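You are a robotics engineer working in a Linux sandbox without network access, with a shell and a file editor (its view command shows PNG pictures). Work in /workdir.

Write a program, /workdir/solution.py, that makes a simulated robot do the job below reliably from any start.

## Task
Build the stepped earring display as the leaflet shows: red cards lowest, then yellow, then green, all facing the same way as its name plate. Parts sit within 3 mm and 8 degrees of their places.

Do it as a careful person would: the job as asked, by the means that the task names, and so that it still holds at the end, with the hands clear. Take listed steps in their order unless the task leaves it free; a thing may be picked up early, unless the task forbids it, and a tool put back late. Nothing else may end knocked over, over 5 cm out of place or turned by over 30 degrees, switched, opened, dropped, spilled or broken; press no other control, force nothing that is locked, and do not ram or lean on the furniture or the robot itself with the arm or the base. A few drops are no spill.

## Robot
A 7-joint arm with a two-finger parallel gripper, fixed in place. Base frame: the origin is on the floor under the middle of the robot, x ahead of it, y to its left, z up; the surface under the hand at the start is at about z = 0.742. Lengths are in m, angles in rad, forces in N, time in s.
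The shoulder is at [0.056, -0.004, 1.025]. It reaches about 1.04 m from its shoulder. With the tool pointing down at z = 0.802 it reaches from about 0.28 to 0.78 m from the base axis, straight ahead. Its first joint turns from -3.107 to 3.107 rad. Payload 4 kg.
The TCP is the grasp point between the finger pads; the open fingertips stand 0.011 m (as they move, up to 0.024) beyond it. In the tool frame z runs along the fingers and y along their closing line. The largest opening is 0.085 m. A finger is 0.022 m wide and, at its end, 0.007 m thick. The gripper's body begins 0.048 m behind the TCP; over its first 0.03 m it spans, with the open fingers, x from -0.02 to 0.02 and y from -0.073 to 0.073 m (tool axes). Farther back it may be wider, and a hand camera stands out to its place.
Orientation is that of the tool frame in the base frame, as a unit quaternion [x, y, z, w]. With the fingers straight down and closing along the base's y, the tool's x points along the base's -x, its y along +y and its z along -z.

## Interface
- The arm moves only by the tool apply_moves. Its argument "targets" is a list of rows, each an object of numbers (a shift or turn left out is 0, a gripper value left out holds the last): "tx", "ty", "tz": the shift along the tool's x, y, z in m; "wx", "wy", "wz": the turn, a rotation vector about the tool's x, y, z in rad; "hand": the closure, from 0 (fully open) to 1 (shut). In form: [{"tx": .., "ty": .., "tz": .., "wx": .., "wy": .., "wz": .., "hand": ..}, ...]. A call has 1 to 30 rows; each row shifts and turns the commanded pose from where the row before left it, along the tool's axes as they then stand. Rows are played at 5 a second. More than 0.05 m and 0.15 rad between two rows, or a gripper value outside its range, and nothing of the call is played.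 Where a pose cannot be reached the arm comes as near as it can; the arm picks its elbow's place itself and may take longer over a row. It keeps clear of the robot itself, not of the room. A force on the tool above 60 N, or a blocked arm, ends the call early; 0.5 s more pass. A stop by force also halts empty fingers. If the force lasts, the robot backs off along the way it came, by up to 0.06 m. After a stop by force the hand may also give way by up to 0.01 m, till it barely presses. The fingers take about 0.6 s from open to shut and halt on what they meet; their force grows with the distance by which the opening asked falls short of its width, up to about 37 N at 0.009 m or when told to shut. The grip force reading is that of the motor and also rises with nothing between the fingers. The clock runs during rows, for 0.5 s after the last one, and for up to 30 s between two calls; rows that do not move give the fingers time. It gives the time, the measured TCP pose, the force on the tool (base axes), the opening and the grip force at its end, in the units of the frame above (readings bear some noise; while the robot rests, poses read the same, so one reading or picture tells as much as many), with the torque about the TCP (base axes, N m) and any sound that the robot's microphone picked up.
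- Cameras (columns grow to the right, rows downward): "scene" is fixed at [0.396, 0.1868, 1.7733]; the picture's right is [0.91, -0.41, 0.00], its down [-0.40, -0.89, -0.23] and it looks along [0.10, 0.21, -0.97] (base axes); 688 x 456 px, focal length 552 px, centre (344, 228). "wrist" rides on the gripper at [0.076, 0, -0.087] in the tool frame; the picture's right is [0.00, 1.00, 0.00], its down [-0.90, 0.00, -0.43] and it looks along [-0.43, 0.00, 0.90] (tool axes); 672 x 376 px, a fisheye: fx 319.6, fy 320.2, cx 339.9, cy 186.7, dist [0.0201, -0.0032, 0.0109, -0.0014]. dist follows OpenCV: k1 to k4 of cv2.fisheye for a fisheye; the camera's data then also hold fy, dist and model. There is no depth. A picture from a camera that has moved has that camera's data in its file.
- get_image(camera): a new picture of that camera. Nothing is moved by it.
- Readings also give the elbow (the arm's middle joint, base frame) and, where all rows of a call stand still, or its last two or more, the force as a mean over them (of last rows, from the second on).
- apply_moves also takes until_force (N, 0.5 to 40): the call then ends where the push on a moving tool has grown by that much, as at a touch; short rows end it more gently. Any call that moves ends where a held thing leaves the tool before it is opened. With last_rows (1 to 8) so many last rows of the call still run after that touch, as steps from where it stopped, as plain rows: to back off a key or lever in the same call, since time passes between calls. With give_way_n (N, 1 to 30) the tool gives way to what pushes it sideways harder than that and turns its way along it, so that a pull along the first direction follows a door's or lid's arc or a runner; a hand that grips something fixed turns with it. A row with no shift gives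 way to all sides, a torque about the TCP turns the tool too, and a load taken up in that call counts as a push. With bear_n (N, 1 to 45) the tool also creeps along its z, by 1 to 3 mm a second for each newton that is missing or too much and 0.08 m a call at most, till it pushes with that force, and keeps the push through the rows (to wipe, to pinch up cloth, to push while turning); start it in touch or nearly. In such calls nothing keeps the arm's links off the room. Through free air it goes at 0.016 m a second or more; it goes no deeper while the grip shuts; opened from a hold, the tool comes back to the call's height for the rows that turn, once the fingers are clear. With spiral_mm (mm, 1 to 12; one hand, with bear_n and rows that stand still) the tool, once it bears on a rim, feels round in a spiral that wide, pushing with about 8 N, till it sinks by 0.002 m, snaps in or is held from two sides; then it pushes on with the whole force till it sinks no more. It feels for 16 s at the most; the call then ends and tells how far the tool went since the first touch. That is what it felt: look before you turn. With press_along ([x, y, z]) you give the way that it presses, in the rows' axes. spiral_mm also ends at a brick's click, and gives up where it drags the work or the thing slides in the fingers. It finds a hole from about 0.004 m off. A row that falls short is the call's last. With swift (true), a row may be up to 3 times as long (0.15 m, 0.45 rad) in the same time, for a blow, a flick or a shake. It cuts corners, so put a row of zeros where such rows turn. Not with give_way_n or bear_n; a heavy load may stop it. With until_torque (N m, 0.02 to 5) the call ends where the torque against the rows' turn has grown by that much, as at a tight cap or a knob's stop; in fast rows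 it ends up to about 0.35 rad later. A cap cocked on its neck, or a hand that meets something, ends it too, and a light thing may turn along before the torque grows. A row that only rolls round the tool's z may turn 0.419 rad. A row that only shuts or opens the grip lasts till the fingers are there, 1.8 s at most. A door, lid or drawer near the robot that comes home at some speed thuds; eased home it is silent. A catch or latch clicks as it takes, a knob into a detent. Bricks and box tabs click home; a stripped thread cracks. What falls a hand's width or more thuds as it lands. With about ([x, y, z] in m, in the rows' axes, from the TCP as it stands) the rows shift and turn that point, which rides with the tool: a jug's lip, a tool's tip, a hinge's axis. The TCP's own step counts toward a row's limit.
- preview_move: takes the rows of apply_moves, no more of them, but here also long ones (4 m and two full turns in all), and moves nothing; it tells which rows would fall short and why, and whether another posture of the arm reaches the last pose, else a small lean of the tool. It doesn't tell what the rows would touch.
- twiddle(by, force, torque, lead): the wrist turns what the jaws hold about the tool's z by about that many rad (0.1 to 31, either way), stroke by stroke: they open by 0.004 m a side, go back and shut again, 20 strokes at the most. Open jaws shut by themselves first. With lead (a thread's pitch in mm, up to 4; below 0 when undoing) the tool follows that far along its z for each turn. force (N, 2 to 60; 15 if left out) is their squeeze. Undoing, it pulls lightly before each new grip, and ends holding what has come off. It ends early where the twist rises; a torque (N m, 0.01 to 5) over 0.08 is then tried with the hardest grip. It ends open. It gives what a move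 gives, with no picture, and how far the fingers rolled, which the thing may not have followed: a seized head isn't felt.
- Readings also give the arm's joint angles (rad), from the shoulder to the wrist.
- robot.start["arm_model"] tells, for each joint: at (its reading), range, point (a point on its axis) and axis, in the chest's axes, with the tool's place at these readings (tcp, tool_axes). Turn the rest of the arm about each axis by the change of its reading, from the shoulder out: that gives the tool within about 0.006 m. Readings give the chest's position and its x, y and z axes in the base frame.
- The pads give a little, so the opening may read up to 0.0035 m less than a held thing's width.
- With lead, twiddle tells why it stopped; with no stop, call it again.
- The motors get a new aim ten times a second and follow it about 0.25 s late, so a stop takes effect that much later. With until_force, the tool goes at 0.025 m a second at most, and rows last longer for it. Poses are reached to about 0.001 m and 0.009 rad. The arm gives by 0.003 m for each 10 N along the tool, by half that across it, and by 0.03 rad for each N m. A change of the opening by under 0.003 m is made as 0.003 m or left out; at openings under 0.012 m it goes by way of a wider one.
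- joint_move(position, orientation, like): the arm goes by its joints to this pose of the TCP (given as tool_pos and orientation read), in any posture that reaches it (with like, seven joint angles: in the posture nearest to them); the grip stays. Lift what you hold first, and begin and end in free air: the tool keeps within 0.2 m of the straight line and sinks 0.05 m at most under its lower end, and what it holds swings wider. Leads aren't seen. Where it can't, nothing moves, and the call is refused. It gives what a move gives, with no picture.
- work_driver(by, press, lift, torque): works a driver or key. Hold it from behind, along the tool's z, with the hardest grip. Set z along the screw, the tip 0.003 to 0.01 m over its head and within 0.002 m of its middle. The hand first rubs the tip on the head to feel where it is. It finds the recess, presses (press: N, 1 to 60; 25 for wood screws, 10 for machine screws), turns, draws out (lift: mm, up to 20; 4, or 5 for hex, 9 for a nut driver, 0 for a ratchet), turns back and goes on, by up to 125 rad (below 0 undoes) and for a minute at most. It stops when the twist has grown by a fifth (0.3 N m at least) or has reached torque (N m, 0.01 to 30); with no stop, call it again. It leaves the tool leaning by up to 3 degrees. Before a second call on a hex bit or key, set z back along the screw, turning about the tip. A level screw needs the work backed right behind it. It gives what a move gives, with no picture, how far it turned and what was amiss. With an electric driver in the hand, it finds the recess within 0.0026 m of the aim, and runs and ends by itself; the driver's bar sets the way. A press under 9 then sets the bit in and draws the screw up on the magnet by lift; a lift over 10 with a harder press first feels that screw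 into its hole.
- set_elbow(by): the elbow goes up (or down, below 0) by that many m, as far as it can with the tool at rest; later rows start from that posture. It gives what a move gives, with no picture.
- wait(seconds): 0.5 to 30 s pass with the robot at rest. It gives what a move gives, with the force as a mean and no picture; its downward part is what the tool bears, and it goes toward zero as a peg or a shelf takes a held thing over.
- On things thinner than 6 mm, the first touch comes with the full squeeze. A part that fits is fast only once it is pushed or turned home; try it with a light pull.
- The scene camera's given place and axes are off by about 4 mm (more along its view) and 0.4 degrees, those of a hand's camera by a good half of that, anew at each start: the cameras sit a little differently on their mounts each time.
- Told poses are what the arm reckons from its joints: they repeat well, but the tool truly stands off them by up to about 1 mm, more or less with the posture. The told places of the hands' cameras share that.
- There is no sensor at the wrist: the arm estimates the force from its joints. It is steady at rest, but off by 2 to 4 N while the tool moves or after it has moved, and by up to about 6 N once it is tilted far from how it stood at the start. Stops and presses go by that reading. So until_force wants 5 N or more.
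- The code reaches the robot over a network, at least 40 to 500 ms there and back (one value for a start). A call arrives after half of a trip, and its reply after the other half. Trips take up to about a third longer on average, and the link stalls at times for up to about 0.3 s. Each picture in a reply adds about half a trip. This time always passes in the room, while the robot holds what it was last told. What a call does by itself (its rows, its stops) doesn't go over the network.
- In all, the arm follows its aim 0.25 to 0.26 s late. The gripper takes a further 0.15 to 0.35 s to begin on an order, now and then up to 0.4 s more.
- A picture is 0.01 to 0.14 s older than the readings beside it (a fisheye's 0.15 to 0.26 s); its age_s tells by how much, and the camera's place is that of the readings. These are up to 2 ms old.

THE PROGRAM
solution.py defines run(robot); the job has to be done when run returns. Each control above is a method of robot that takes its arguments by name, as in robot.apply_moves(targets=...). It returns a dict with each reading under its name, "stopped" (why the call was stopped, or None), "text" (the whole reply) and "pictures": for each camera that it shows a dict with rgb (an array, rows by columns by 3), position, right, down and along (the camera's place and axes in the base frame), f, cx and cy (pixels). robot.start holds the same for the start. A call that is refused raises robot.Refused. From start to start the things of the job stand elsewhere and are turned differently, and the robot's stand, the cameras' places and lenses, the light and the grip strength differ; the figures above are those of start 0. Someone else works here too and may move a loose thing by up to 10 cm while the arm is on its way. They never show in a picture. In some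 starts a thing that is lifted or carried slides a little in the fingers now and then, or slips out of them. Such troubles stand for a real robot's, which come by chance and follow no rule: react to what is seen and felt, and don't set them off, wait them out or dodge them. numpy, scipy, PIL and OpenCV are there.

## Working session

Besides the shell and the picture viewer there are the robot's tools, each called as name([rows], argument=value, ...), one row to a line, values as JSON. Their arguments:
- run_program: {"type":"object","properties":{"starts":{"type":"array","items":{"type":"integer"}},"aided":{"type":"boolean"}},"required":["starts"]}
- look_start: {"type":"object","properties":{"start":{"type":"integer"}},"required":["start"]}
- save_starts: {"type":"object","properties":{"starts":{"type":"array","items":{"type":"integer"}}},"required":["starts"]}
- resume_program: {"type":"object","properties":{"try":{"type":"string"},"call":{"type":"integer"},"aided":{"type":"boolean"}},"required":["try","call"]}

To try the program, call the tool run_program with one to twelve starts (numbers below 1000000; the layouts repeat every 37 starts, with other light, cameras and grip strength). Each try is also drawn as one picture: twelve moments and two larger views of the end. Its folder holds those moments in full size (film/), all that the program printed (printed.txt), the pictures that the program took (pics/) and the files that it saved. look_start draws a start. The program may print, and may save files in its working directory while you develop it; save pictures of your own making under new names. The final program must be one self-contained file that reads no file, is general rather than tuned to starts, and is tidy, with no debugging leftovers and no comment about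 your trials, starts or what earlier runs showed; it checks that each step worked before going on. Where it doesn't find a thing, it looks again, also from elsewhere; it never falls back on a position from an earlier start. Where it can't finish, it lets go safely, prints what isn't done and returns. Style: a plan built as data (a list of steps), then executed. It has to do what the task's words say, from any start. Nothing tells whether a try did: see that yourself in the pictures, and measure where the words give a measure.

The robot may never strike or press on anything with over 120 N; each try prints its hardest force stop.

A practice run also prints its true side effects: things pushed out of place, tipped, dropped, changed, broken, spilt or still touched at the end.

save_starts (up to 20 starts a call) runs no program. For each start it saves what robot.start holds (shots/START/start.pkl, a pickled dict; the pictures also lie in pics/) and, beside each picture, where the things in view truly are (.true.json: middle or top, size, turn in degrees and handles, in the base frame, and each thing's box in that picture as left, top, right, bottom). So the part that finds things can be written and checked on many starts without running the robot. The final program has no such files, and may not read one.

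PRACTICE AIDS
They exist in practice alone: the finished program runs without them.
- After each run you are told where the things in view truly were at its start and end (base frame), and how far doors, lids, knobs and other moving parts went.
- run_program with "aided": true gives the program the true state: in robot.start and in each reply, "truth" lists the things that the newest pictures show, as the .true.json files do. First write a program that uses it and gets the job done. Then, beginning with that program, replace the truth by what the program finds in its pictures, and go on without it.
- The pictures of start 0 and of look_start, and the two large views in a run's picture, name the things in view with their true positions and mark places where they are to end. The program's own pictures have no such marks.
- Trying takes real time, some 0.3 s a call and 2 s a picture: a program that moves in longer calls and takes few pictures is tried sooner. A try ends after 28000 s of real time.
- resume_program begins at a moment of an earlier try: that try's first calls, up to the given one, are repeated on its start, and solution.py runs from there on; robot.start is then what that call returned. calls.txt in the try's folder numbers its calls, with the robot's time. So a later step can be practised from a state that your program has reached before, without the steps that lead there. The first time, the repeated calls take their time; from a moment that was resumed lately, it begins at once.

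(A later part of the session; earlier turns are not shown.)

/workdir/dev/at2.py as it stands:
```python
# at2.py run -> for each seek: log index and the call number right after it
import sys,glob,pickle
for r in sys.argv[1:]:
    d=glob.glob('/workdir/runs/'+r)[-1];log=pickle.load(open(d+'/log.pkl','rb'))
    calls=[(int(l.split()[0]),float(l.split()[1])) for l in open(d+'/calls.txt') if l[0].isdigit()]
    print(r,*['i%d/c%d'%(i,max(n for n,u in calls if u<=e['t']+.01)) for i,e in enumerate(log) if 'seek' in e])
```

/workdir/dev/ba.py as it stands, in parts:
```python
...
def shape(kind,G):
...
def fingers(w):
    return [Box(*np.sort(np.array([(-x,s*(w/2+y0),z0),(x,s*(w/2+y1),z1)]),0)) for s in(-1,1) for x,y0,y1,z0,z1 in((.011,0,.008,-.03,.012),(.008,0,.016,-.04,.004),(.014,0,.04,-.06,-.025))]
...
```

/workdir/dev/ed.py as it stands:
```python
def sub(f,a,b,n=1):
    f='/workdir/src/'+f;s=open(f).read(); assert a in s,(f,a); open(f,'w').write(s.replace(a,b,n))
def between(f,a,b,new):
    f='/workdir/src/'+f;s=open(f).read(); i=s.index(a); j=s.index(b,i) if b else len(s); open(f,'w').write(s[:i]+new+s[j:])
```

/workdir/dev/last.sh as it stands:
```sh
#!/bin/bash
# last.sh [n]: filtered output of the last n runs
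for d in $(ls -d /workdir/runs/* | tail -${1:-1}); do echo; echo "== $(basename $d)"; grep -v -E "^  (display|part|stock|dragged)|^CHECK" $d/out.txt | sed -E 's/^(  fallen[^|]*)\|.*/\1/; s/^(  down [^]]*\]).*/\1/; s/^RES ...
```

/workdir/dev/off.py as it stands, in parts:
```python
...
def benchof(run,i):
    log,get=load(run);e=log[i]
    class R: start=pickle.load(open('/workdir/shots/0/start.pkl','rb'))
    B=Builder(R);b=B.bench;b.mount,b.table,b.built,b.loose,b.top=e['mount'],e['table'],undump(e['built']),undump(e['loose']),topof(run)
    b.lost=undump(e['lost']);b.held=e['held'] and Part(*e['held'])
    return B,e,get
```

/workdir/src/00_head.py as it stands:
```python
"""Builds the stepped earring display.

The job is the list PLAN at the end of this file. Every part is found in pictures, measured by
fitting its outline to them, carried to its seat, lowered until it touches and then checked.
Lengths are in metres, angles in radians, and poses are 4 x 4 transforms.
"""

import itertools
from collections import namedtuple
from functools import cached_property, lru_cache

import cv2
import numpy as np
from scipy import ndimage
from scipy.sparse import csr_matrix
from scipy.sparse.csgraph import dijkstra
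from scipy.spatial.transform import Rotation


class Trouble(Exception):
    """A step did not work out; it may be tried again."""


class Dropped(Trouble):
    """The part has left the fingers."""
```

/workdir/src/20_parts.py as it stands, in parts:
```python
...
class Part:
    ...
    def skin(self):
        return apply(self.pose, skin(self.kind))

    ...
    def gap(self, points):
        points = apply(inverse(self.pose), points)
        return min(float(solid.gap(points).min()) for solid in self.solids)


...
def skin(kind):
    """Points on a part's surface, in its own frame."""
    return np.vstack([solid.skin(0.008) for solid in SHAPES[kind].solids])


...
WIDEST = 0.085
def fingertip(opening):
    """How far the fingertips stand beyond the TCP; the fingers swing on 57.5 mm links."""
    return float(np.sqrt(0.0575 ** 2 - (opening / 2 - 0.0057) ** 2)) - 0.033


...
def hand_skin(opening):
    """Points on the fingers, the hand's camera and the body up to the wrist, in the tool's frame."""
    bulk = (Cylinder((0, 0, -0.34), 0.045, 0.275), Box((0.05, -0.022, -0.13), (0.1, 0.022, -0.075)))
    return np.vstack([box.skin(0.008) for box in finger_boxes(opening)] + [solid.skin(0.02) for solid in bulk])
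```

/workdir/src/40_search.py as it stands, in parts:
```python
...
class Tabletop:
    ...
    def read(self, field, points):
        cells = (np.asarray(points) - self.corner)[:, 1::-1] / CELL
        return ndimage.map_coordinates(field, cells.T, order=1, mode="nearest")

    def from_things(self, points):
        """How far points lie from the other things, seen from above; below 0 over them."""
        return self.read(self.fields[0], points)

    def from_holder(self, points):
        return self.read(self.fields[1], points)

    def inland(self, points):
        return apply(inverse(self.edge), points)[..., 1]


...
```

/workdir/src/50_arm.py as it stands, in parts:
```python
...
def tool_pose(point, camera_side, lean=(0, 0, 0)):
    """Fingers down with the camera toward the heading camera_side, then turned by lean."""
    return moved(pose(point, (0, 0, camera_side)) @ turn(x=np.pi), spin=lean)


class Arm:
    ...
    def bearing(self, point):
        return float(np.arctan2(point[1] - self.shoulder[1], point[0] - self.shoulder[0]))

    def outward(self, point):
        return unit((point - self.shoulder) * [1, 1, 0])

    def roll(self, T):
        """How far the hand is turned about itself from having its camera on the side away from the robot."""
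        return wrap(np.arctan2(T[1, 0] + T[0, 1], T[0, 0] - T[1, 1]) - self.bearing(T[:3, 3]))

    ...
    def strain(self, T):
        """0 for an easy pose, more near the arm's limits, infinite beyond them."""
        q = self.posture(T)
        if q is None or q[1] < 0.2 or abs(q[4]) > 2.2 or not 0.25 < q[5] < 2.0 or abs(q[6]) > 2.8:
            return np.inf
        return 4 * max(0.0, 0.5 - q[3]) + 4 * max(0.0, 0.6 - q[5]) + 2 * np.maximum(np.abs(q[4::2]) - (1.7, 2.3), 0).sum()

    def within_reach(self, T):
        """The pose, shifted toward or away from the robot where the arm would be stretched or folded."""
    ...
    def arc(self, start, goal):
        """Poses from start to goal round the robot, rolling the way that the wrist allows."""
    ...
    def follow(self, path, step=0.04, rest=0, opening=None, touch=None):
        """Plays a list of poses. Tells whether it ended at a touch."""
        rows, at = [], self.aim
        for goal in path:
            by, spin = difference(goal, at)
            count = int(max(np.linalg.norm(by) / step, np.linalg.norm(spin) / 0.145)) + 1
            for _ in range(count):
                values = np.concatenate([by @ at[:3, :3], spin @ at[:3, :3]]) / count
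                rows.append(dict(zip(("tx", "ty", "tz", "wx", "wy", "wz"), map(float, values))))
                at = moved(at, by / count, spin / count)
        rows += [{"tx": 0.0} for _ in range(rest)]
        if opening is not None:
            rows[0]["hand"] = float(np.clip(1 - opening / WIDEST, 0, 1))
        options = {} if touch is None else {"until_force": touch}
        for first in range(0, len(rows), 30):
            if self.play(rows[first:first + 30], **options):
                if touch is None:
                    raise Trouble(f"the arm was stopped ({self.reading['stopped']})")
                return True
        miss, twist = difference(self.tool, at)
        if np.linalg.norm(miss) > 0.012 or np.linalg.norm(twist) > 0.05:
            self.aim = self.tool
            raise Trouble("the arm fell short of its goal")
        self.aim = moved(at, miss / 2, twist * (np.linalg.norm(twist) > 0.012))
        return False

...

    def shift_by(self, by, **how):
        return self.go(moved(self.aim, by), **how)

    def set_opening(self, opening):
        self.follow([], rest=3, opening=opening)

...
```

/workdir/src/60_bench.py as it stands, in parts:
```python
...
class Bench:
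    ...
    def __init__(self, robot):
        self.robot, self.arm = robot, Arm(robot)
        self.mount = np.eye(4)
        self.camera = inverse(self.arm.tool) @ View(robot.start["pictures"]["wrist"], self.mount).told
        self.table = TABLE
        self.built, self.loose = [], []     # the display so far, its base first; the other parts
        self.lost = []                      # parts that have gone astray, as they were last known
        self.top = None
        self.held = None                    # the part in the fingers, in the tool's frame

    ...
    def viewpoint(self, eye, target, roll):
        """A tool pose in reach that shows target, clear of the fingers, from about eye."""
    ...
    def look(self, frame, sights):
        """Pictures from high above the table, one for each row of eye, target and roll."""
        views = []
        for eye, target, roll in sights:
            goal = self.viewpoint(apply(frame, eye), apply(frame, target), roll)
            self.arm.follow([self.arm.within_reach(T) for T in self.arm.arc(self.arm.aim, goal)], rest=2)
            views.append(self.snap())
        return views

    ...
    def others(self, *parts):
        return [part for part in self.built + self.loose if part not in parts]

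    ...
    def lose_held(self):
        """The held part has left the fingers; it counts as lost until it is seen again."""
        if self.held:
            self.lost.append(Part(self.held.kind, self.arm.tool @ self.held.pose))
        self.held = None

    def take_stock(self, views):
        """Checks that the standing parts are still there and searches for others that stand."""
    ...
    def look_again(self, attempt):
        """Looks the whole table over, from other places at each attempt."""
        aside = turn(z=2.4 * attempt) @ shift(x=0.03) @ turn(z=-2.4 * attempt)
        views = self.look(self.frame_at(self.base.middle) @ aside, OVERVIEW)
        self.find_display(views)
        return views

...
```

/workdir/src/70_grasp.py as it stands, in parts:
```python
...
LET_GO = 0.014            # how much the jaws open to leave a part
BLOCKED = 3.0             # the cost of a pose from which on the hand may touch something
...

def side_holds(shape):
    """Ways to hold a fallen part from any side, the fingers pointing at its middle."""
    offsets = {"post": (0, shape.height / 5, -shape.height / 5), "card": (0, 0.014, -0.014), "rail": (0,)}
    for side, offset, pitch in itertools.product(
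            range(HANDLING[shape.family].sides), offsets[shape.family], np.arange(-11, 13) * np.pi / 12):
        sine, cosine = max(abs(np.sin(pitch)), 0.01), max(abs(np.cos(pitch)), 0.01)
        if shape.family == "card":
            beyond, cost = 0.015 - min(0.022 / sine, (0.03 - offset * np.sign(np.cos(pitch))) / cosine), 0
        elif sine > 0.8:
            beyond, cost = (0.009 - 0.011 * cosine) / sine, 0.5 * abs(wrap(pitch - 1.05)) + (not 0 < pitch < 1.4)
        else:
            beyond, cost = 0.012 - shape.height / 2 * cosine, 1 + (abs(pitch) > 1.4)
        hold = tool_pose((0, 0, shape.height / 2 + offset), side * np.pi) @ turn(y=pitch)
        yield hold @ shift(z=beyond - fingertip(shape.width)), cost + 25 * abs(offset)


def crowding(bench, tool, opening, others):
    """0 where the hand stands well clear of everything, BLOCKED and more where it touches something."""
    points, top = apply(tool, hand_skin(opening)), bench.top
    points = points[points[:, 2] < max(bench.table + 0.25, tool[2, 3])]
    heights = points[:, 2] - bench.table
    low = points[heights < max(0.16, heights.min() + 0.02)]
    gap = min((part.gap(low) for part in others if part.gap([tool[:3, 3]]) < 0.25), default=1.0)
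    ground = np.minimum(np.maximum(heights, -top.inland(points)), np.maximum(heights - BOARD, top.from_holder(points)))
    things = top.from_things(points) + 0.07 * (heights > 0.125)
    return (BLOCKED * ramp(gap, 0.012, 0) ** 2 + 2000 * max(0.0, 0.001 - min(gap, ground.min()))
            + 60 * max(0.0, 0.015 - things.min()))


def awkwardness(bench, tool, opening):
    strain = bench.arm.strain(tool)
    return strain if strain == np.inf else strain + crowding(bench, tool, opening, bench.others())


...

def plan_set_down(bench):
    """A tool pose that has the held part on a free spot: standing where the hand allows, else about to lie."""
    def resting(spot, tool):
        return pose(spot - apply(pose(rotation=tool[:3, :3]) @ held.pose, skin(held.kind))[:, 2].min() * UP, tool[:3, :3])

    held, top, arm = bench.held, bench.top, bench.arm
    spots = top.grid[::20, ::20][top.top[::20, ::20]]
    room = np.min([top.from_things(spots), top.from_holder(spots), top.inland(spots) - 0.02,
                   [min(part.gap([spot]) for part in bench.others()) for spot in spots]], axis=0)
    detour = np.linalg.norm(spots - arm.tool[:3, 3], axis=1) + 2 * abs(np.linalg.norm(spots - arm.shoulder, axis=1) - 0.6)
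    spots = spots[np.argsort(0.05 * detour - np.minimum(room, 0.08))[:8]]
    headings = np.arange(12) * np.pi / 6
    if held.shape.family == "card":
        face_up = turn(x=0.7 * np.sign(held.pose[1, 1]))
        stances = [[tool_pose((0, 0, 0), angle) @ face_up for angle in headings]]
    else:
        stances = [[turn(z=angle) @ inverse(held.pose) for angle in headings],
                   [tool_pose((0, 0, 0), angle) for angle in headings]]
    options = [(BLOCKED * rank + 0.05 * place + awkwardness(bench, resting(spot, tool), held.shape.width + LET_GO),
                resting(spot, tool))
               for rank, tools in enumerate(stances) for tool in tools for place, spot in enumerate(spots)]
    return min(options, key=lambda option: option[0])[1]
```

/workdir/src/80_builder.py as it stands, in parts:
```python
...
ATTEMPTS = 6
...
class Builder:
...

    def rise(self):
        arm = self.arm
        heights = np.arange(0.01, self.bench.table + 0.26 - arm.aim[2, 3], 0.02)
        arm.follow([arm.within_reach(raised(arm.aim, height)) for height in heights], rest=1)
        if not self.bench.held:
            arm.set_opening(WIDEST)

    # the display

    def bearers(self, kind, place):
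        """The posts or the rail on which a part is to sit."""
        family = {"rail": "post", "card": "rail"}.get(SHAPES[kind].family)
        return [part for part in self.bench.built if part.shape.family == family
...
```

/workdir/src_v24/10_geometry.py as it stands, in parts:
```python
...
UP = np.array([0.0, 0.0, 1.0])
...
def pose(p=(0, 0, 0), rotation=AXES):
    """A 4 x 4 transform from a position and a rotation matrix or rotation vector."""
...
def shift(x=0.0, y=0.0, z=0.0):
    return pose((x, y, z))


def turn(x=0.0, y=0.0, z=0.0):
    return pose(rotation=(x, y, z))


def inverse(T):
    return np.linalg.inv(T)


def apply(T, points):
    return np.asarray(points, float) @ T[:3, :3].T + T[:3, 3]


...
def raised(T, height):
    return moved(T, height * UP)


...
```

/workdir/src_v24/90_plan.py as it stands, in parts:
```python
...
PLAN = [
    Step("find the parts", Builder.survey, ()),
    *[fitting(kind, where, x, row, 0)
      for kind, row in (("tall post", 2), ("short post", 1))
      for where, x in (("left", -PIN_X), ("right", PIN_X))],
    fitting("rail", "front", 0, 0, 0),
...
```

```bash
cd /workdir && cat > dev/b6.py <<'E'
def body(B):
    b,arm=B.bench,B.arm
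    if not b.lost: b.held=Part(*B.held0);b.lose_held()
    kind=b.lost[-1].kind;B.rise();b.take_stock(b.look_again(0))
    s=[s for s in PLAN if s.arguments and s.arguments[0]==kind and s.arguments[1] not in B.fitted][0]
    global ATTEMPTS;ATTEMPTS=4
    try: s.action(B,*s.arguments)
    except Trouble as t: print('GAVE UP',t)
E
python dev/mk.py dev/b6.py '016_start9:42' '017_start41:14' '020_start50:46' '020_start62:21'
```

```text
(no output)
```

resume_program(try="017_start41", call=36)

```text
start 41: the program ran to its end; ended at 287 s after 74 calls; force stops 0; side effects: none; picture: runs/038_start41/film.png
truly, at the start (base frame, m): display base middle [0.394, 0.479, 0.749], turned -40.0 degrees; short post middle [0.527, 0.163, 0.756], turned -93.0 degrees; short post middle [0.56, 0.322, 0.756], turned -71.0 degrees; tall post middle [0.48, 0.263, 0.771], turned -15.0 degrees; tall post middle [0.457, 0.569, 0.771], turned -51.0 degrees; card rail middle [0.234, 0.293, 0.742], turned -34.0 degrees; card rail middle [0.26, 0.354, 0.742], turned -43.0 degrees; card rail middle [0.297, 0.393, 0.742], turned -39.0 degrees; red earring card middle [0.13, 0.587, 0.769], turned -40.0 degrees; red earring card middle [0.112, 0.446, 0.769], turned -40.0 degrees; red earring card middle [0.226, 0.585, 0.769], turned -40.0 degrees; yellow earring card middle [0.053, 0.495, 0.769], turned -40.0 degrees; yellow earring card middle [0.188, 0.539, 0.769], turned -40.0 degrees; yellow earring card middle [0.206, 0.68, 0.769], turned -40.0 degrees; green earring card middle [0.091, 0.541, 0.769], turned -40.0 degrees; green earring card middle [0.168, 0.634, 0.769], turned -40.0 degrees
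truly, at the end (base frame, m): display base middle [0.394, 0.479, 0.749], turned -39.0 degrees; short post middle [0.527, 0.163, 0.756], turned -93.0 degrees; short post middle [0.56, 0.322, 0.756], turned -71.0 degrees; tall post middle [0.466, 0.274, 0.771], turned -62.0 degrees; tall post middle [0.457, 0.569, 0.771], turned -51.0 degrees; card rail middle [0.234, 0.293, 0.742], turned -34.0 degrees; card rail middle [0.26, 0.354, 0.742], turned -43.0 degrees; card rail middle [0.297, 0.393, 0.742], turned -39.0 degrees; red earring card middle [0.13, 0.587, 0.769], turned -40.0 degrees; red earring card middle [0.112, 0.446, 0.769], turned -40.0 degrees; red earring card middle [0.226, 0.585, 0.769], turned -40.0 degrees; yellow earring card middle [0.053, 0.495, 0.769], turned -40.0 degrees; yellow earring card middle [0.188, 0.539, 0.769], turned -40.0 degrees; yellow earring card middle [0.206, 0.68, 0.769], turned -40.0 degrees; green earring card middle [0.091, 0.541, 0.769], turned -40.0 degrees; green earring card middle [0.168, 0.634, 0.769], turned -40.0 degrees
cpu 73 pics 27
```

resume_program(try="020_start62", call=57)

```text
start 62: the program ran to its end; ended at 2540 s after 993 calls; force stops 0; side effects: none; picture: runs/039_start62/film.png
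truly, at the start (base frame, m): display base middle [0.497, 0.353, 0.749], turned -60.0 degrees; short post middle [0.52, 0.173, 0.756], turned 127.0 degrees; short post middle [0.548, 0.052, 0.756], turned -105.0 degrees; tall post middle [0.578, -0.007, 0.771], turned 127.0 degrees; tall post middle [0.573, 0.207, 0.771], turned -174.0 degrees; card rail middle [0.369, 0.133, 0.742], turned 139.0 degrees; card rail middle [0.59, 0.153, 0.742], turned 38.0 degrees; card rail middle [0.398, 0.256, 0.742], turned -52.0 degrees; red earring card middle [0.263, 0.53, 0.769], turned -56.0 degrees; red earring card middle [0.206, 0.4, 0.769], turned -56.0 degrees; red earring card middle [0.356, 0.501, 0.769], turned -56.0 degrees; yellow earring card middle [0.164, 0.463, 0.769], turned -56.0 degrees; yellow earring card middle [0.306, 0.467, 0.769], turned -56.0 degrees; yellow earring card middle [0.363, 0.597, 0.769], turned -56.0 degrees; green earring card middle [0.214, 0.497, 0.769], turned -56.0 degrees; green earring card middle [0.313, 0.564, 0.769], turned -56.0 degrees
truly, at the end (base frame, m): display base middle [0.497, 0.353, 0.749], turned -60.0 degrees; short post middle [0.548, 0.052, 0.756], turned -105.0 degrees; tall post middle [0.492, 0.471, 0.787], turned 7.0 degrees; tall post middle [0.651, 0.082, 0.745], turned 90.0 degrees; card rail middle [0.369, 0.133, 0.742], turned 139.0 degrees; card rail middle [0.59, 0.153, 0.742], turned 38.0 degrees; card rail middle [0.398, 0.256, 0.742], turned -52.0 degrees; red earring card middle [0.263, 0.53, 0.769], turned -56.0 degrees; red earring card middle [0.206, 0.4, 0.769], turned -56.0 degrees; red earring card middle [0.356, 0.501, 0.769], turned -56.0 degrees; yellow earring card middle [0.164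, 0.463, 0.769], turned -56.0 degrees; yellow earring card middle [0.306, 0.467, 0.769], turned -56.0 degrees; yellow earring card middle [0.363, 0.597, 0.769], turned -56.0 degrees; green earring card middle [0.214, 0.497, 0.769], turned -56.0 degrees; green earring card middle [0.313, 0.564, 0.769], turned -56.0 degrees; green earring card middle [0.256, 0.434, 0.769], turned -56.0 degrees
cpu 317 pics 289
```

```bash
cd /workdir && dev/last.sh 2
```

```text
== 038_start41

tall post [-0.1 0.06 0.02] 129.2
R fallen 0.31 z95 [-0.18 -0.98 0.03]; fallen 0.29 z162 [ 0.97 -0.21 -0.15]; fallen 0.12 z29 [-0.86 -0.16 -0.48]; fallen 0.13 z137 [-0.75 0.37 0.55]; fallen 0.67 z27 [ 0.87 -0.49 -0.01]; fallen 0.20 z86 [-0.98 -0.18 0.03]; fallen 0.68 z27 [-0.41 -0.91 -0.01]; fallen 0.20 z170 [ 0.2 0.42 -0.89]; fallen 0.19 z112 [ 0.34 -0.12 -0.93]; fallen 0.69 z27 [ 0.76 -0.65 -0. ]; found 25 [374.2 471.7 760. ]; direct 8.0 side 1.4; shut 21.6 [2.3, 2.0, -1.9]; slide 0.0 0.62 0.62 held 26 0.66 21.6 ; set down [488.2 272.5 787. ] [-0.71 0. -0.71] [-0. 0. 1.]; touched -0.3;
TROUBLE the arm fell short of its goal
TROUBLE the arm fell short of its goal
TROUBLE the arm fell short of its goal
TROUBLE the arm fell short of its goal
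GAVE UP FAILED
== 039_start62

tall post [0.1 0.06 0.02] 169.5
R fallen 0.42 z39 [ 0.27 -0.35 -0.9 ]; fallen 0.21 z82 [ 1. -0.09 -0. ]; fallen 0.10 z63 [ 0.26 -0.17 -0.95]; fallen 0.15 z22 [ 0.87 -0.2 -0.45]; fallen 0.34 z9 [ 0.49 -0.87 -0.02]; fallen 0.12 z37 [-0.78 -0.06 -0.62]; fallen 0.67 z23 [ 0.29 0.84 -0.45]; fallen 0.16 z111 [0.03 0.7 0.72]; fallen 0.20 z48 [ 0.46 0.83 -0.32]; fallen 0.75 z23 [-0.7 0.56 -0.45]; found 25 [580.8 245.2 756.4]; direct 25.1 side 2.0; shut 22.0 [-1.3, -3.4, 0.5]; slide 0.0 0.40 0.40 held 26 0.58 22.0 ; set down [654.5 82.5 800.5] [ 0. 0. -1.] [ 0.71 0. -0.71]; touched -8.2;
R fallen 0.70 z11 [-0.47 0.88 -0. ]; found 31 [644.6 81.2 744.7]; direct 32.8 side 2.3; shut 21.6 [-1.3, -1.0, 0.4]; slide 0.0 0.62 0.62 held 32 0.64 21.6 ; set down [654.5 82.5 759.2] [ 0. 0. -1.] [ 1. -0. -0.]; touched 0.1;
R fallen 0.70 z11 [-0.57 -0.82 -0. ]; found 37 [654.6 85.5 744.8]; direct 32.6 side 2.3; shut 21.6 [-1.6, -1.4, 0.7]; slide 0.0 0.59 0.59 held 38 0.63 21.6 ; set down [654.5 82.5 759.5] [ 0. 0. -1.] [1. 0. 0.]; touched 0.3;
R fallen 0.70 z11 [-0.53 -0.85 -0. ]; found 43 [655.2 80.5 744.9]; direct 32.6 side 2.3; shut 21.6 [-0.9, -0.3, 0.1]; slide 0.0 0.51 0.51 held 44 0.58 21.6 ; set down [654.5 82.5 759.5] [ 0. 0. -1.] [1. 0. 0.]; touched 0.8;
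R fallen 0.71 z11 [ 1. -0. -0.]; found 49 [654.1 85.3 744.8]; direct 32.5 side 2.3; shut 21.6 [-0.1, -1.0, 0.5];
TROUBLE the part has slipped out of the fingers PLACED 57 [ 0. -0.4 -0.1 0. 0. -0. ] -0.08 0.00;
R fallen 0.70 z11 [ 0.43 -0.9 -0. ]; found 62 [654.4 84.5 744.8]; direct 32.7 side 2.3; shut 21.6 [-1.1, -1.6, 0.4]; slide 0.0 0.63 0.63 held 63 0.65 21.6 ; set down [654.5 82.5 759.3] [ 0. 0. -1.] [ 1. 0. -0.]; touched 0.3;
R fallen 0.70 z11 [ 1. -0. -0.]; found 68 [655.5 82.3 744.8]; direct 32.6 side 2.3; shut 21.6 [0.1, -1.6, -0.4]; slide 0.0 0.64 0.64 held 69 0.65 21.6 ; set down [654.5 82.5 759.8] [ 0. 0. -1.] [ 1. 0. -0.]; touched 0.2;
R fallen 0.70 z11 [ 1. -0. -0.01]; found 74 [655. 82.8 744.5]; direct 33.4 side 2.3; shut 21.6 [0.5, 0.5, 0.0]; slide 0.0 0.48 0.48 held 75 0.59 21.6 ; set down [654.5 82.5 758.9] [ 0. 0. -1.] [ 1. -0. 0.]; touched 0.1;
R fallen 0.71 z11 [-0.58 0.82 -0. ]; found 80 [654.7 82.6 744.5]; direct 33.3 side 2.3; shut 21.6 [-0.6, -1.3, 0.1]; slide 0.0 0.52 0.52 held 81 0.56 21.6 ; set down [654.5 82.5 759.8] [ 0. 0. -1.] [ 1. 0. -0.]; touched 0.2;
R fallen 0.70 z11 [ 1. -0.01 -0. ]; found 86 [655.1 82.2 744.9]; direct 32.4 side 2.3; shut 21.6 [0.2, -1.0, 0.5]; slide 0.0 0.64 0.64 held 87 0.64 21.6 ; set down [654.5 82.5 759.4] [ 0. 0. -1.] [ 1. -0. -0.]; touched 0.0;
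R fallen 0.70 z11 [ 0.58 -0.81 -0.01]; found 92 [655.1 82.4 744.8]; direct 33.0 side 2.3; shut 21.6 [-0.4, -2.3, 1.3]; slide 0.0 0.62 0.62 held 93 0.64 21.6 ; set down [654.5 82.5 759.9] [ 0. 0. -1.] [ 1. 0. -0.]; touched 0.4;
R fallen 0.69 z11 [-0.45 -0.9 0. ]; found 98 [654.5 82.2 744.8]; direct 32.5 side 2.3; shut 21.6 [-1.4, 0.2, -0.1]; slide 0.0 0.50 0.50 held 99 0.58 21.6 ; set down [654.5 82.5 759.6] [ 0. 0. -1.] [1. 0. 0.]; touched 0.4;
R fallen 0.69 z11 [1. 0. 0.]; found 104 [655.3 83.3 744.8]; direct 32.5 side 2.3; shut 21.6 [-0.8, -1.0, 0.6]; slide 0.0 0.62 0.62 held 105 0.64 21.6 ; set down [654.5 82.5 760.2] [ 0. 0. -1.] [ 1. 0. -0.]; touched 0.4;
R fallen 0.71 z11 [ 1. -0. -0.]; found 110 [655.3 81.9 744.9]; direct 32.3 side 2.3; shut 21.6 [0.1, -2.5, 0.0]; slide 0.0 0.65 0.65 held 111 0.66 21.6 ; set down [654.5 82.5 760.1] [ 0. 0. -1.] [ 1. 0. -0.]; touched 0.2;
R fallen 0.70 z11 [ 1. -0. -0.]; found 116 [654.7 82.6 745. ]; direct 32.3 side 2.3; shut 21.6 [-1.4, -0.9, 0.8]; slide 0.0 0.53 0.53 held 117 0.59 21.6 ; set down [654.5 82.5 759.6] [ 0. 0. -1.] [ 1. 0. -0.]; touched 0.3;
R fallen 0.70 z11 [ 1. -0. -0.]; found 122 [654.7 82.2 744.6]; direct 33.0 side 2.3; shut 21.6 [-1.6, -0.9, -0.1]; slide 0.0 0.61 0.61 held 123 0.64 21.6 ; set down [654.5 82.5 760.1] [ 0. 0. -1.] [ 1. -0. -0.]; touched 0.2;
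R fallen 0.71 z11 [ 1. 0.01 -0. ]; found 128 [654.6 81.8 744.9]; direct 32.4 side 2.3; shut 21.6 [-0.6, -1.4, 0.0]; slide 0.0 0.56 0.56 held 129 0.59 21.6 ; set down [654.5 82.5 759.7] [ 0. 0. -1.] [ 1. 0. -0.]; touched 0.5;
R fallen 0.70 z11 [ 1. 0.06 -0.01]; found 134 [654.4 82.2 744.5]; direct 33.3 side 2.3; shut 21.6 [-0.9, -2.7, -0.2];
TROUBLE the part has slipped out of the fingers PLACED 142 [-1. 5.2 -0.1 -0. 0. -0. ] -0.10 -0.11;
R fallen 0.71 z11 [ 1. 0. -0.]; found 147 [654.6 83.1 744.8]; direct 32.6 side 2.3; shut 21.6 [-2.1, -1.1, 0.5]; slide 0.0 0.59 0.59 held 148 0.65 21.6 ; set down [654.5 82.5 759.8] [ 0. 0. -1.] [ 1. -0. 0.]; touched 0.5;
R fallen 0.70 z11 [ 1. 0.06 -0. ]; found 153 [654.6 82.4 745. ]; direct 32.4 side 2.3; shut 21.6 [-1.0, -0.6, -0.6]; slide 0.0 0.63 0.63 held 154 0.65 21.6 ; set down [654.5 82.5 759.8] [ 0. 0. -1.] [ 1. 0. -0.]; touched 0.6;
R fallen 0.71 z11 [ 1. -0. -0.]; found 159 [654.3 82.3 744.6]; direct 33.1 side 2.3; shut 21.6 [0.3, -0.5, -0.1]; slide 0.0 0.56 0.56 held 160 0.60 21.6 ; set down [654.5 82.5 759.5] [ 0. 0. -1.] [ 1. 0. -0.]; touched 0.1;
R fallen 0.70 z11 [-0.49 -0.87 -0.01]; found 165 [655.3 82.4 744.6]; direct 33.2 side 2.3; shut 21.6 [-0.9, -0.3, -0.1]; slide 0.0 0.50 0.50 held 166 0.58 21.6 ; set down [654.5 82.5 759.3] [ 0. 0. -1.] [ 1. 0. -0.]; touched 0.1;
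R fallen 0.71 z11 [ 1. 0.06 -0. ]; found 171 [655.1 82.7 745. ]; direct 32.3 side 2.3; shut 21.6 [-0.6, -1.9, 1.1]; slide 0.0 0.58 0.58 held 172 0.61 21.6 ; set down [654.5 82.5 759.5] [ 0. 0. -1.] [1. 0. 0.]; touched 0.7;
R fallen 0.70 z11 [ 0.61 -0.79 -0. ]; found 177 [654.3 82.7 744.8]; direct 32.8 side 2.3; shut 21.6 [-0.1, -1.6, 1.1]; slide 0.0 0.51 0.51 held 178 0.60 21.6 ; set down [654.5 82.5 760. ] [ 0. 0. -1.] [1. 0. 0.]; touched 0.5;
R fallen 0.70 z11 [ 0.76 0.65 -0.01]; found 183 [654.8 82.1 744.9]; direct 32.7 side 2.3; shut 21.6 [-1.0, -2.5, 1.0]; slide 0.0 0.46 0.46 held 184 0.57 21.6 ; set down [654.5 82.5 759.8] [ 0. 0. -1.] [ 1. -0. 0.]; touched 0.5;
R fallen 0.71 z11 [-0.57 0.82 -0. ]; found 189 [655.1 82.4 744.8]; direct 32.8 side 2.3; shut 21.6 [-0.5, -0.7, -0.1]; slide 0.0 0.68 0.68 held 190 0.68 21.6 ; set down [654.5 82.5 759.6] [ 0. 0. -1.] [ 1. 0. -0.]; touched 0.1;
R fallen 0.69 z11 [ 1. -0. -0.]; found 195 [655. 82.4 744.5]; direct 33.3 side 2.3; shut 21.6 [-0.2, 0.9, 0.4]; slide 0.0 0.59 0.59 held 196 0.62 21.6 ; set down [654.5 82.5 759.6] [ 0. 0. -1.] [ 1. -0. -0.]; touched 0.1;
R fallen 0.69 z11 [-0.43 0.9 -0. ]; found 201 [655.3 82.5 744.9]; direct 32.5 side 2.3; shut 21.6 [-0.4, -1.5, 0.1]; slide 0.0 0.59 0.59 held 202 0.65 21.6 ; set down [654.5 82.5 760. ] [ 0. 0. -1.] [1. 0. 0.]; touched 0.4;
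R fallen 0.69 z11 [ 1. -0.01 -0. ]; found 207 [655. 82.5 744.7]; direct 32.8 side 2.3; shut 21.6 [0.4, -0.7, -0.9]; slide 0.0 0.41 0.41 held 208 0.49 21.6 ; set down [654.5 82.5 758.9] [ 0. 0. -1.] [ 1. 0. -0.]; touched 0.6;
R fallen 0.71 z11 [ 1. -0. -0.]; found 213 [655.2 82.4 744.9]; direct 32.6 side 2.3; shut 21.6 [0.6, -1.4, 0.3]; slide 0.0 0.51 0.51 held 214 0.58 21.6 ; set down [654.5 82.5 759.7] [ 0. 0. -1.] [ 1. 0. -0.]; touched 0.4;
R fallen 0.70 z11 [ 0.61 -0.79 -0.01]; found 219 [654. 82.5 744.8]; direct 32.8 side 2.3; shut 21.6 [-0.7, 0.2, -0.3]; slide 0.0 0.60 0.60 held 220 0.63 21.6 ; set down [654.5 82.5 760. ] [ 0. 0. -1.] [ 1. -0. -0.]; touched 0.4;
R fallen 0.71 z11 [ 1. 0. -0.01]; found 225 [655.2 82.7 744.8]; direct 32.9 side 2.3; shut 21.6 [-1.4, -1.5, -0.3]; slide 0.0 0.61 0.61 held 226 0.63 21.6 ; set down [654.5 82.5 759.7] [ 0. 0. -1.] [ 1. 0. -0.]; touched 0.4;
R fallen 0.71 z11 [ 0.49 -0.87 -0.01]; found 231 [655.1 82.3 744.8]; direct 32.8 side 2.3; shut 21.6 [-0.6, -1.5, 0.1]; slide 0.0 0.53 0.53 held 232 0.59 21.6 ; set down [654.5 82.5 759.9] [ 0. 0. -1.] [ 1. 0. -0.]; touched 0.5;
R fallen 0.71 z11 [ 1. -0.01 -0. ]; found 237 [655. 82.6 744.9]; direct 32.5 side 2.3; shut 21.6 [-0.8, -2.1, 0.2]; slide 0.0 0.57 0.57 held 238 0.61 21.6 ; set down [654.5 82.5 760.4] [ 0. 0. -1.] [ 1. 0. -0.]; touched 0.1;
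TROUBLE the fallen tall post cannot be picked up PLACED 246 [ 0. -0. -0.1 0. 0. 0. ] -0.07 -0.08;
R fallen 0.70 z11 [-0.58 0.82 -0.01]; found 251 [654.5 81.9 744.5]; direct 33.4 side 2.3; shut 21.6 [-0.4, -0.1, 0.3]; slide 0.0 0.60 0.60 held 252 0.64 21.6 ; set down [654.5 82.5 759.2] [ 0. 0. -1.] [ 1. -0. -0.]; touched 0.2;
R fallen 0.70 z11 [-0.48 -0.87 -0. ]; found 257 [654.9 83.1 745. ]; direct 32.3 side 2.3; shut 21.6 [-0.9, -1.8, 0.4]; slide 0.0 0.52 0.52 held 258 0.58 21.6 ; set down [654.5 82.5 759.7] [ 0. 0. -1.] [ 1. 0. -0.]; touched 0.5;
R fallen 0.71 z11 [ 0.43 0.9 -0. ]; found 263 [654. 82.8 744.7]; direct 32.8 side 2.3; shut 21.6 [-0.9, -2.1, -0.6]; slide 0.0 0.54 0.54 held 264 0.57 21.6 ; set down [654.5 82.5 759.7] [ 0. 0. -1.] [ 1. 0. -0.]; touched 0.5;
R fallen 0.69 z11 [ 1. -0. -0.01]; found 269 [655.1 82.8 744.8]; direct 32.8 side 2.3; shut 21.6 [-1.0, -1.5, 0.8]; slide 0.0 0.59 0.59 held 270 0.63 21.6 ; set down [654.5 82.5 759.1] [ 0. 0. -1.] [ 1. 0. -0.]; touched 0.4;
R fallen 0.70 z11 [ 1. -0. 0.]; found 275 [655.1 82.7 744.6]; direct 33.0 side 2.3; shut 21.6 [-0.9, -0.9, -0.1]; slide 0.0 0.47 0.47 held 276 0.56 21.6 ; set down [654.5 82.5 759.8] [ 0. 0. -1.] [1. 0. 0.]; touched 0.2;
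R fallen 0.70 z11 [ 1. -0. -0.]; found 281 [654.3 82.4 745.1]; direct 32.0 side 2.3; shut 21.6 [-0.6, -1.3, -0.1]; slide 0.0 0.61 0.61 held 282 0.63 21.6 ; set down [654.5 82.5 760.1] [ 0. 0. -1.] [ 1. 0. -0.]; touched 0.7;
R fallen 0.71 z11 [ 1. 0.06 -0. ]; found 287 [654.9 82.5 744.9]; direct 32.5 side 2.3; shut 21.6 [-1.8, -0.3, 0.3]; slide 0.0 0.55 0.55 held 288 0.60 21.6 ; set down [654.5 82.5 759.6] [ 0. 0. -1.] [ 1. 0. -0.];
TROUBLE the part has slipped out of the fingers
GAVE UP FAILED
```

```bash
cd /workdir && sed -i 's/head -${2:-60}/head -${2:-14}/' dev/last.sh; tail -14 runs/038_start41/moves.txt | cut -c1-130
```

```text
59 apply_moves 7 t 247.8 [316.9 504.7 966.1] q [ 0.9   0.79 -0.71  1.13  0.71  1.49  0.89] F [1.4, 0.8, -1.4] op 0.0851 
61 apply_moves 30 t 262.4 [326.5 480.6 808.4] q [ 1.53  0.92  0.09  1.59  0.93  0.96 -2.33] F [4.1, 0.4, -0.8] op 0.0383 
62 apply_moves 1 t 263.2 [326.5 480.7 808.9] q [ 1.53  0.92  0.09  1.59  0.93  0.95 -2.32] F [4.1, 0.1, -0.7] op 0.0383 
63 apply_moves 10 t 265.8 [350.8 476.2 783.5] q [ 1.49  0.96  0.1   1.59  0.98  0.9  -2.36] F [1.9, 1.6, -1.8] op 0.0383 
64 apply_moves 3 t 267.5 [350.7 476.4 783.7] q [ 1.49  0.96  0.1   1.59  0.98  0.9  -2.36] F [2.3, 2.0, -1.9] op 0.0216 
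65 apply_moves 6 t 269.3 [351.  476.5 802.7] q [ 1.48  0.93  0.09  1.59  0.96  0.92 -2.32] F [1.7, 1.0, -3.3] op 0.0216 
67 apply_moves 23 t 275.2 [489.2 272.6 837.9] q [ 0.28  1.31 -0.48  0.59  0.07  1.97 -0.58] F [0.6, -1.8, -1.9] op 0.0216 
68 apply_moves 5 t 277.0 [488.4 272.5 816.3] q [ 0.28  1.34 -0.47  0.59  0.07  1.95 -0.57] F [1.4, -1.5, -2.8] op 0.0216 
69 apply_moves 19 t 281.1 [488.1 273.  786.7] q [ 0.28  1.39 -0.49  0.59  0.1   1.91 -0.56] F [0.5, -2.3, 0.3] op 0.0216 stopped i
70 apply_moves 3 t 282.7 [488.2 273.  786.7] q [ 0.28  1.39 -0.49  0.59  0.1   1.92 -0.56] F [0.6, -2.0, 0.3] op 0.036 
71 apply_moves 7 t 284.1 [510.5 271.9 811.4] q [ 0.31  1.42 -0.48  0.39  0.1   2.06 -0.55] F [1.9, -0.3, -1.0] op 0.036 
72 apply_moves 10 t 285.1 [511.1 271.1 831.9] q [ 0.33  1.35 -0.27  0.44 -0.09  2.05 -0.5 ] F [1.3, -3.2, -0.2] op 0.036 
73 apply_moves 9 t 286.0 [510.9 270.6 847.8] q [ 0.3   1.33 -0.45  0.45  0.05  2.05 -0.56] F [0.5, -2.4, -1.0] op 0.036 
74 apply_moves 8 t 287.0 [510.1 270.4 858.1] q [ 0.3   1.32 -0.45  0.45  0.05  2.06 -0.56] F [0.5, -2.6, -1.5] op 0.036 
```

```bash
cd /workdir && cat > /tmp/e.py <<'E'
exec(open('/workdir/dev/ed.py').read())
sub('00_head.py','''    """The part has left the fingers."""
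''','''    """The part has left the fingers."""


class FellShort(Trouble):
    """The arm has not reached the pose asked for."""
''')
sub('50_arm.py','raise Trouble("the arm fell short','raise FellShort("the arm fell short')
sub('50_arm.py','''        return 4 * max(0.0, 0.5 - q[3]) + 4 * max(0.0, 0.6 - q[5]) + 2 * np.maximum(np.abs(q[4::2]) - (1.7, 2.3), 0).sum()
''','''        excess = np.array([0.5 - q[3], abs(q[4]) - 1.7, 0.6 - q[5], q[5] - 1.65, abs(q[6]) - 2.3])
        return np.maximum(excess, 0) @ (4, 2, 4, 10, 2)
''')
between('80_builder.py','    def rise(self):','    # the display','''    def rise(self):
        """Lifts the hand clear of everything; where its wrist is at a stop, it is turned upright on the way."""
        arm, top = self.arm, self.bench.table + 0.26
        try:
            arm.follow([arm.within_reach(raised(arm.aim, by)) for by in np.arange(0.01, top - arm.aim[2, 3], 0.02)], rest=1)
        except FellShort:
            place = (*arm.aim[:2, 3], top)
            arm.swing(tool_pose(place, arm.bearing(place) + 0.7 * arm.roll(arm.aim)))
        if not self.bench.held:
            arm.set_opening(WIDEST)

''')
sub('50_arm.py','''    def shift_by(self''','''    def swing(self, goal):
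        self.follow([self.within_reach(T) for T in self.arc(self.aim, goal)], rest=2)

    def shift_by(self''')
sub('60_bench.py','''            goal = self.viewpoint(apply(frame, eye), apply(frame, target), roll)
            self.arm.follow([self.arm.within_reach(T) for T in self.arm.arc(self.arm.aim, goal)], rest=2)
''','''            self.arm.swing(self.viewpoint(apply(frame, eye), apply(frame, target), roll))
''')
between('70_grasp.py','def plan_set_down',None,'''def free_spots(bench):
    """The roomiest places on the table within easy reach, the best first."""
    top, arm = bench.top, bench.arm
    places = top.grid[::20, ::20][top.top[::20, ::20]]
    room = np.min([top.from_things(places), top.from_holder(places), top.inland(places) - 0.02,
                   [min(part.gap([place]) for part in bench.others()) for place in places]], axis=0)
    way, reach = (np.linalg.norm(places - point, axis=1) for point in (arm.tool[:3, 3], arm.shoulder))
    return places[np.argsort(0.05 * way + 0.1 * abs(reach - 0.6) - np.minimum(room, 0.08))[:8]]


def plan_set_down(bench):
    """A tool pose that has the held part on a free spot.

    A post is stood up where the hand allows; else it is laid with its top toward the robot,
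    from where it can be taken at a slant. A card is left to sink on its back.
    """
    def cost(rank, tool):
        top_outward = (tool @ held.pose)[:3, 2] @ bench.arm.outward(tool[:3, 3])
        return BLOCKED * rank + top_outward + awkwardness(bench, tool, held.shape.width + LET_GO)

    def resting(spot, tool):
        tool = pose(spot, tool[:3, :3])
        return raised(tool, spot[2] - apply(tool @ held.pose, skin(held.kind))[:, 2].min())

    held, headings = bench.held, np.arange(12) * np.pi / 6
    if held.shape.family == "card":
        face_up = turn(x=0.7 * np.sign(held.pose[1, 1]))
        stances = [[tool_pose((0, 0, 0), angle) @ face_up for angle in headings]]
    else:
        stances = [[turn(z=angle) @ inverse(held.pose) for angle in headings],
                   [tool_pose((0, 0, 0), angle) for angle in headings]]
    options = [(rank + 0.02 * order, resting(spot, tool))
               for order, spot in enumerate(free_spots(bench)) for rank, tools in enumerate(stances) for tool in tools]
    return min(options, key=lambda option: cost(*option))[1]


''')
E
python /tmp/e.py; python dev/at2.py '039*' | cut -c1-80
cat > /tmp/a.py <<'E'
exec(open('/workdir/dev/off.py').read())
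for i in (25,31):
    B,e,get=benchof('039*',i);b=B.bench;p=Part('tall post',e['found']);p.pose = p.pose @ turn(z=np.arctan2(p.pose[2, 1], p.pose[2, 0]))
    print(p.pose[:3,2])
    for k,(h,c) in enumerate(side_holds(p.shape)):
        T=p.pose@h
        if T[2,2]<-.5 and k<24: print(k*15-165,'%.1f %.1f %.1f'%(c,b.arm.strain(T),crowding(b,T,.038,b.others())),end='; ')
for kind in ('tall post','short post'):
  for ang in (0,1.57,3.14):
    p=Part(kind,pose((.55,.08,b.table+.0108),(0,0,ang))@turn(y=-np.pi/2));print('\n',kind,p.pose[:3,2],p.pose[:3,0])
    for k,(h,c) in enumerate(side_holds(p.shape)):
        T=p.pose@h
        if T[2,2]<-.5 and k<24: print(k*15-165,'%.1f %.1f %.1f'%(c,b.arm.strain(T),crowding(b,T,.038,[])),'st %.1f'%crowding(b,pose((.55,.08,b.table))@h,.036,[]),end='; ')
E
python /tmp/a.py
```

```text
039* i12/c88 i20/c105 i25/c116 i31/c138 i37/c160 i43/c182 i49/c204 i62/c239 i68/
[ 0.41 -0.79 -0.45]
-165 2.0 0.0 2.0; -150 2.0 0.0 0.4; -135 2.0 0.0 0.0; -120 2.6 0.0 1.4; -105 2.4 0.0 1.2; -90 2.3 0.0 1.6; -75 2.2 0.0 0.6; -60 2.0 0.2 0.1; [-1.    0.01 -0.  ]
-150 2.0 inf 40.2; -135 2.0 inf 0.6; -120 2.6 inf 0.5; -105 2.4 0.0 0.0; -90 2.3 0.0 0.0; -75 2.2 0.8 0.0; -60 2.0 inf 0.0; -45 1.0 inf 0.1; 
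 tall post [-1.  0.  0.] [0. 0. 1.]
-135 2.0 3.3 0.0 st 533.8; -120 2.6 0.0 0.0 st 380.2; -105 2.4 0.0 0.0 st 214.2; -90 2.3 0.0 0.0 st 142.0; -75 2.2 inf 0.0 st 87.1; -60 2.0 inf 0.0 st 20.0; -45 1.0 inf 0.0 st 0.0; 
 tall post [-0. -1.  0.] [0. 0. 1.]
-135 2.0 0.0 0.0 st 533.8; -120 2.6 0.0 0.0 st 380.2; -105 2.4 0.0 0.0 st 214.2; -90 2.3 0.0 0.0 st 142.0; -75 2.2 0.0 0.0 st 87.1; -60 2.0 0.1 0.0 st 20.0; -45 1.0 0.5 0.5 st 0.0; 
 tall post [ 1. -0.  0.] [-0.  0.  1.]
-135 2.0 inf 0.0 st 533.8; -120 2.6 inf 0.0 st 380.2; -105 2.4 2.3 0.0 st 214.2; -90 2.3 inf 0.0 st 142.0; -75 2.2 inf 0.0 st 87.1; -60 2.0 inf 0.0 st 20.0; -45 1.0 inf 0.0 st 0.0; 
 short post [-1.  0.  0.] [0. 0. 1.]
-135 2.0 inf 0.0 st 548.8; -120 2.6 0.0 0.0 st 410.2; -105 2.4 0.0 0.0 st 244.2; -90 2.3 0.0 0.0 st 172.0; -75 2.2 inf 0.0 st 117.1; -60 2.0 inf 0.0 st 50.0; -45 1.0 inf 0.0 st 0.0; 
 short post [-0. -1.  0.] [0. 0. 1.]
-135 2.0 0.0 0.0 st 548.8; -120 2.6 0.0 0.0 st 410.2; -105 2.4 0.0 0.0 st 244.2; -90 2.3 0.0 0.0 st 172.0; -75 2.2 0.0 0.0 st 117.1; -60 2.0 0.1 0.0 st 50.0; -45 1.0 0.5 0.3 st 0.0; 
 short post [ 1. -0.  0.] [-0.  0.  1.]
-135 2.0 inf 0.0 st 548.8; -120 2.6 inf 0.0 st 410.2; -105 2.4 inf 0.0 st 244.2; -90 2.3 inf 0.0 st 172.0; -75 2.2 inf 0.0 st 117.1; -60 2.0 inf 0.0 st 50.0; -45 1.0 inf 0.0 st 0.0; 
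```

```bash
cd /workdir && cat > /tmp/e.py <<'E'
exec(open('/workdir/dev/ed.py').read())
between('70_grasp.py','def side_holds','def crowding','''def side_holds(shape):
    """Ways to hold a fallen part from any side; those in which it could be stood on the table cost less."""
    offsets = {"post": (0, shape.height / 5, -shape.height / 5), "card": (0, 0.014, -0.014)}[shape.family]
    for side, offset, pitch in itertools.product((0, np.pi), offsets, np.arange(-11, 13) * np.pi / 12):
        sine, cosine = max(abs(np.sin(pitch)), 0.01), max(abs(np.cos(pitch)), 0.01)
        to_end = shape.height / 2 - offset * np.sign(np.cos(pitch))
        if shape.family == "card":
            beyond = 0.015 - min(0.022 / sine, to_end / cosine)
        else:
            beyond = (0.009 - 0.011 * cosine) / sine if sine > 0.6 else min(0.002, 0.02 - to_end)
        hold = tool_pose((0, 0, shape.height / 2 + offset), side) @ turn(y=pitch) @ shift(z=beyond - fingertip(shape.width))
        stands = apply(hold, hand_skin(shape.width))[:, 2].min() > 0.002
        yield hold, 25 * abs(offset) + 2 * (shape.family == "post" and not stands)


''')
sub('70_grasp.py','''else it is laid with its top toward the robot,
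    from where it can be taken at a slant. A card is left to sink on its back.''','''else it is laid across the robot's line of sight,
    where it can be taken at a slant. A card is left to sink on its back.''')
sub('70_grasp.py','''        top_outward = (tool @ held.pose)[:3, 2] @ bench.arm.outward(tool[:3, 3])
        return BLOCKED * rank + top_outward +''','''        lengthwise = abs((tool @ held.pose)[:3, 2] @ bench.arm.outward(tool[:3, 3]))
        return BLOCKED * rank + 2 * lengthwise +''')
E
python /tmp/e.py; python dev/mk.py dev/b6.py '016_start9:42' '020_start50:46' '039*:31'
```

```text
(no output)
```

resume_program(try="039_start62", call=138)

```text
start 62: the program ran to its end; ended at 592 s after 97 calls; force stops 0; side effects: none; picture: runs/040_start62/film.png
truly, at the start (base frame, m): display base middle [0.497, 0.353, 0.749], turned -60.0 degrees; short post middle [0.52, 0.173, 0.756], turned 127.0 degrees; short post middle [0.548, 0.052, 0.756], turned -105.0 degrees; tall post middle [0.578, -0.007, 0.771], turned 127.0 degrees; tall post middle [0.573, 0.207, 0.771], turned -174.0 degrees; card rail middle [0.369, 0.133, 0.742], turned 139.0 degrees; card rail middle [0.59, 0.153, 0.742], turned 38.0 degrees; card rail middle [0.398, 0.256, 0.742], turned -52.0 degrees; red earring card middle [0.263, 0.53, 0.769], turned -56.0 degrees; red earring card middle [0.206, 0.4, 0.769], turned -56.0 degrees; red earring card middle [0.356, 0.501, 0.769], turned -56.0 degrees; yellow earring card middle [0.164, 0.463, 0.769], turned -56.0 degrees; yellow earring card middle [0.306, 0.467, 0.769], turned -56.0 degrees; yellow earring card middle [0.363, 0.597, 0.769], turned -56.0 degrees; green earring card middle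 [0.214, 0.497, 0.769], turned -56.0 degrees; green earring card middle [0.313, 0.564, 0.769], turned -56.0 degrees
truly, at the end (base frame, m): display base middle [0.497, 0.353, 0.749], turned -60.0 degrees; short post middle [0.52, 0.173, 0.756], turned 127.0 degrees; short post middle [0.548, 0.052, 0.756], turned -105.0 degrees; tall post middle [0.492, 0.471, 0.787], turned 7.0 degrees; tall post middle [0.596, 0.289, 0.787], turned 125.0 degrees; card rail middle [0.369, 0.133, 0.742], turned 139.0 degrees; card rail middle [0.587, 0.157, 0.742], turned 40.0 degrees; card rail middle [0.398, 0.256, 0.742], turned -52.0 degrees; red earring card middle [0.263, 0.53, 0.769], turned -56.0 degrees; red earring card middle [0.206, 0.4, 0.769], turned -56.0 degrees; red earring card middle [0.356, 0.501, 0.769], turned -56.0 degrees; yellow earring card middle [0.164, 0.463, 0.769], turned -56.0 degrees; yellow earring card middle [0.306, 0.467, 0.769], turned -56.0 degrees; yellow earring card middle [0.363, 0.597, 0.769], turned -56.0 degrees; green earring card middle [0.214, 0.497, 0.769], turned -56.0 degrees; green earring card middle [0.313, 0.564, 0.769], turned -56.0 degrees
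cpu 29 pics 32
```

resume_program(try="016_start9", call=108)

```text
start 9: the program ran to its end; ended at 687 s after 210 calls; force stops 0; side effects: dis short1 is still touched; picture: runs/041_start9/film.png
truly, at the start (base frame, m): display base middle [0.536, 0.357, 0.762], turned -60.0 degrees; short post middle [0.698, 0.007, 0.769], turned -165.0 degrees; short post middle [0.658, 0.119, 0.769], turned 127.0 degrees; tall post middle [0.63, 0.083, 0.784], turned -144.0 degrees; tall post middle [0.66, 0.178, 0.784], turned 47.0 degrees; card rail middle [0.3, 0.239, 0.755], turned -51.0 degrees; card rail middle [0.393, 0.209, 0.755], turned 124.0 degrees; card rail middle [0.465, 0.219, 0.755], turned -48.0 degrees; red earring card middle [0.302, 0.488, 0.782], turned -52.0 degrees; red earring card middle [0.254, 0.354, 0.782], turned -52.0 degrees; red earring card middle [0.396, 0.466, 0.782], turned -52.0 degrees; yellow earring card middle [0.207, 0.414, 0.782], turned -52.0 degrees; yellow earring card middle [0.349, 0.429, 0.782], turned -52.0 degrees; yellow earring card middle [0.396, 0.563, 0.782], turned -52.0 degrees; green earring card middle [0.254, 0.451, 0.782], turned -52.0 degrees; green earring card middle [0.349, 0.525, 0.782], turned -52.0 degrees
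truly, at the end (base frame, m): display base middle [0.537, 0.357, 0.762], turned -60.0 degrees; short post middle [0.485, 0.448, 0.785], turned 101.0 degrees; short post middle [0.485, 0.448, 0.815], turned 6.0 degrees; tall post middle [0.637, 0.293, 0.8], turned 142.0 degrees; tall post middle [0.532, 0.475, 0.8], turned 62.0 degrees; card rail middle [0.3, 0.239, 0.755], turned -51.0 degrees; card rail middle [0.393, 0.209, 0.755], turned 124.0 degrees; card rail middle [0.465, 0.219, 0.755], turned -48.0 degrees; red earring card middle [0.302, 0.488, 0.782], turned -52.0 degrees; red earring card middle [0.254, 0.354, 0.782], turned -52.0 degrees; red earring card middle [0.396, 0.466, 0.782], turned -52.0 degrees; yellow earring card middle [0.207, 0.414, 0.782], turned -52.0 degrees; yellow earring card middle [0.349, 0.429, 0.782], turned -52.0 degrees; yellow earring card middle [0.396, 0.563, 0.782], turned -52.0 degrees; green earring card middle [0.254, 0.451, 0.782], turned -52.0 degrees; green earring card middle [0.349, 0.525, 0.782], turned -52.0 degrees
cpu 75 pics 73
```

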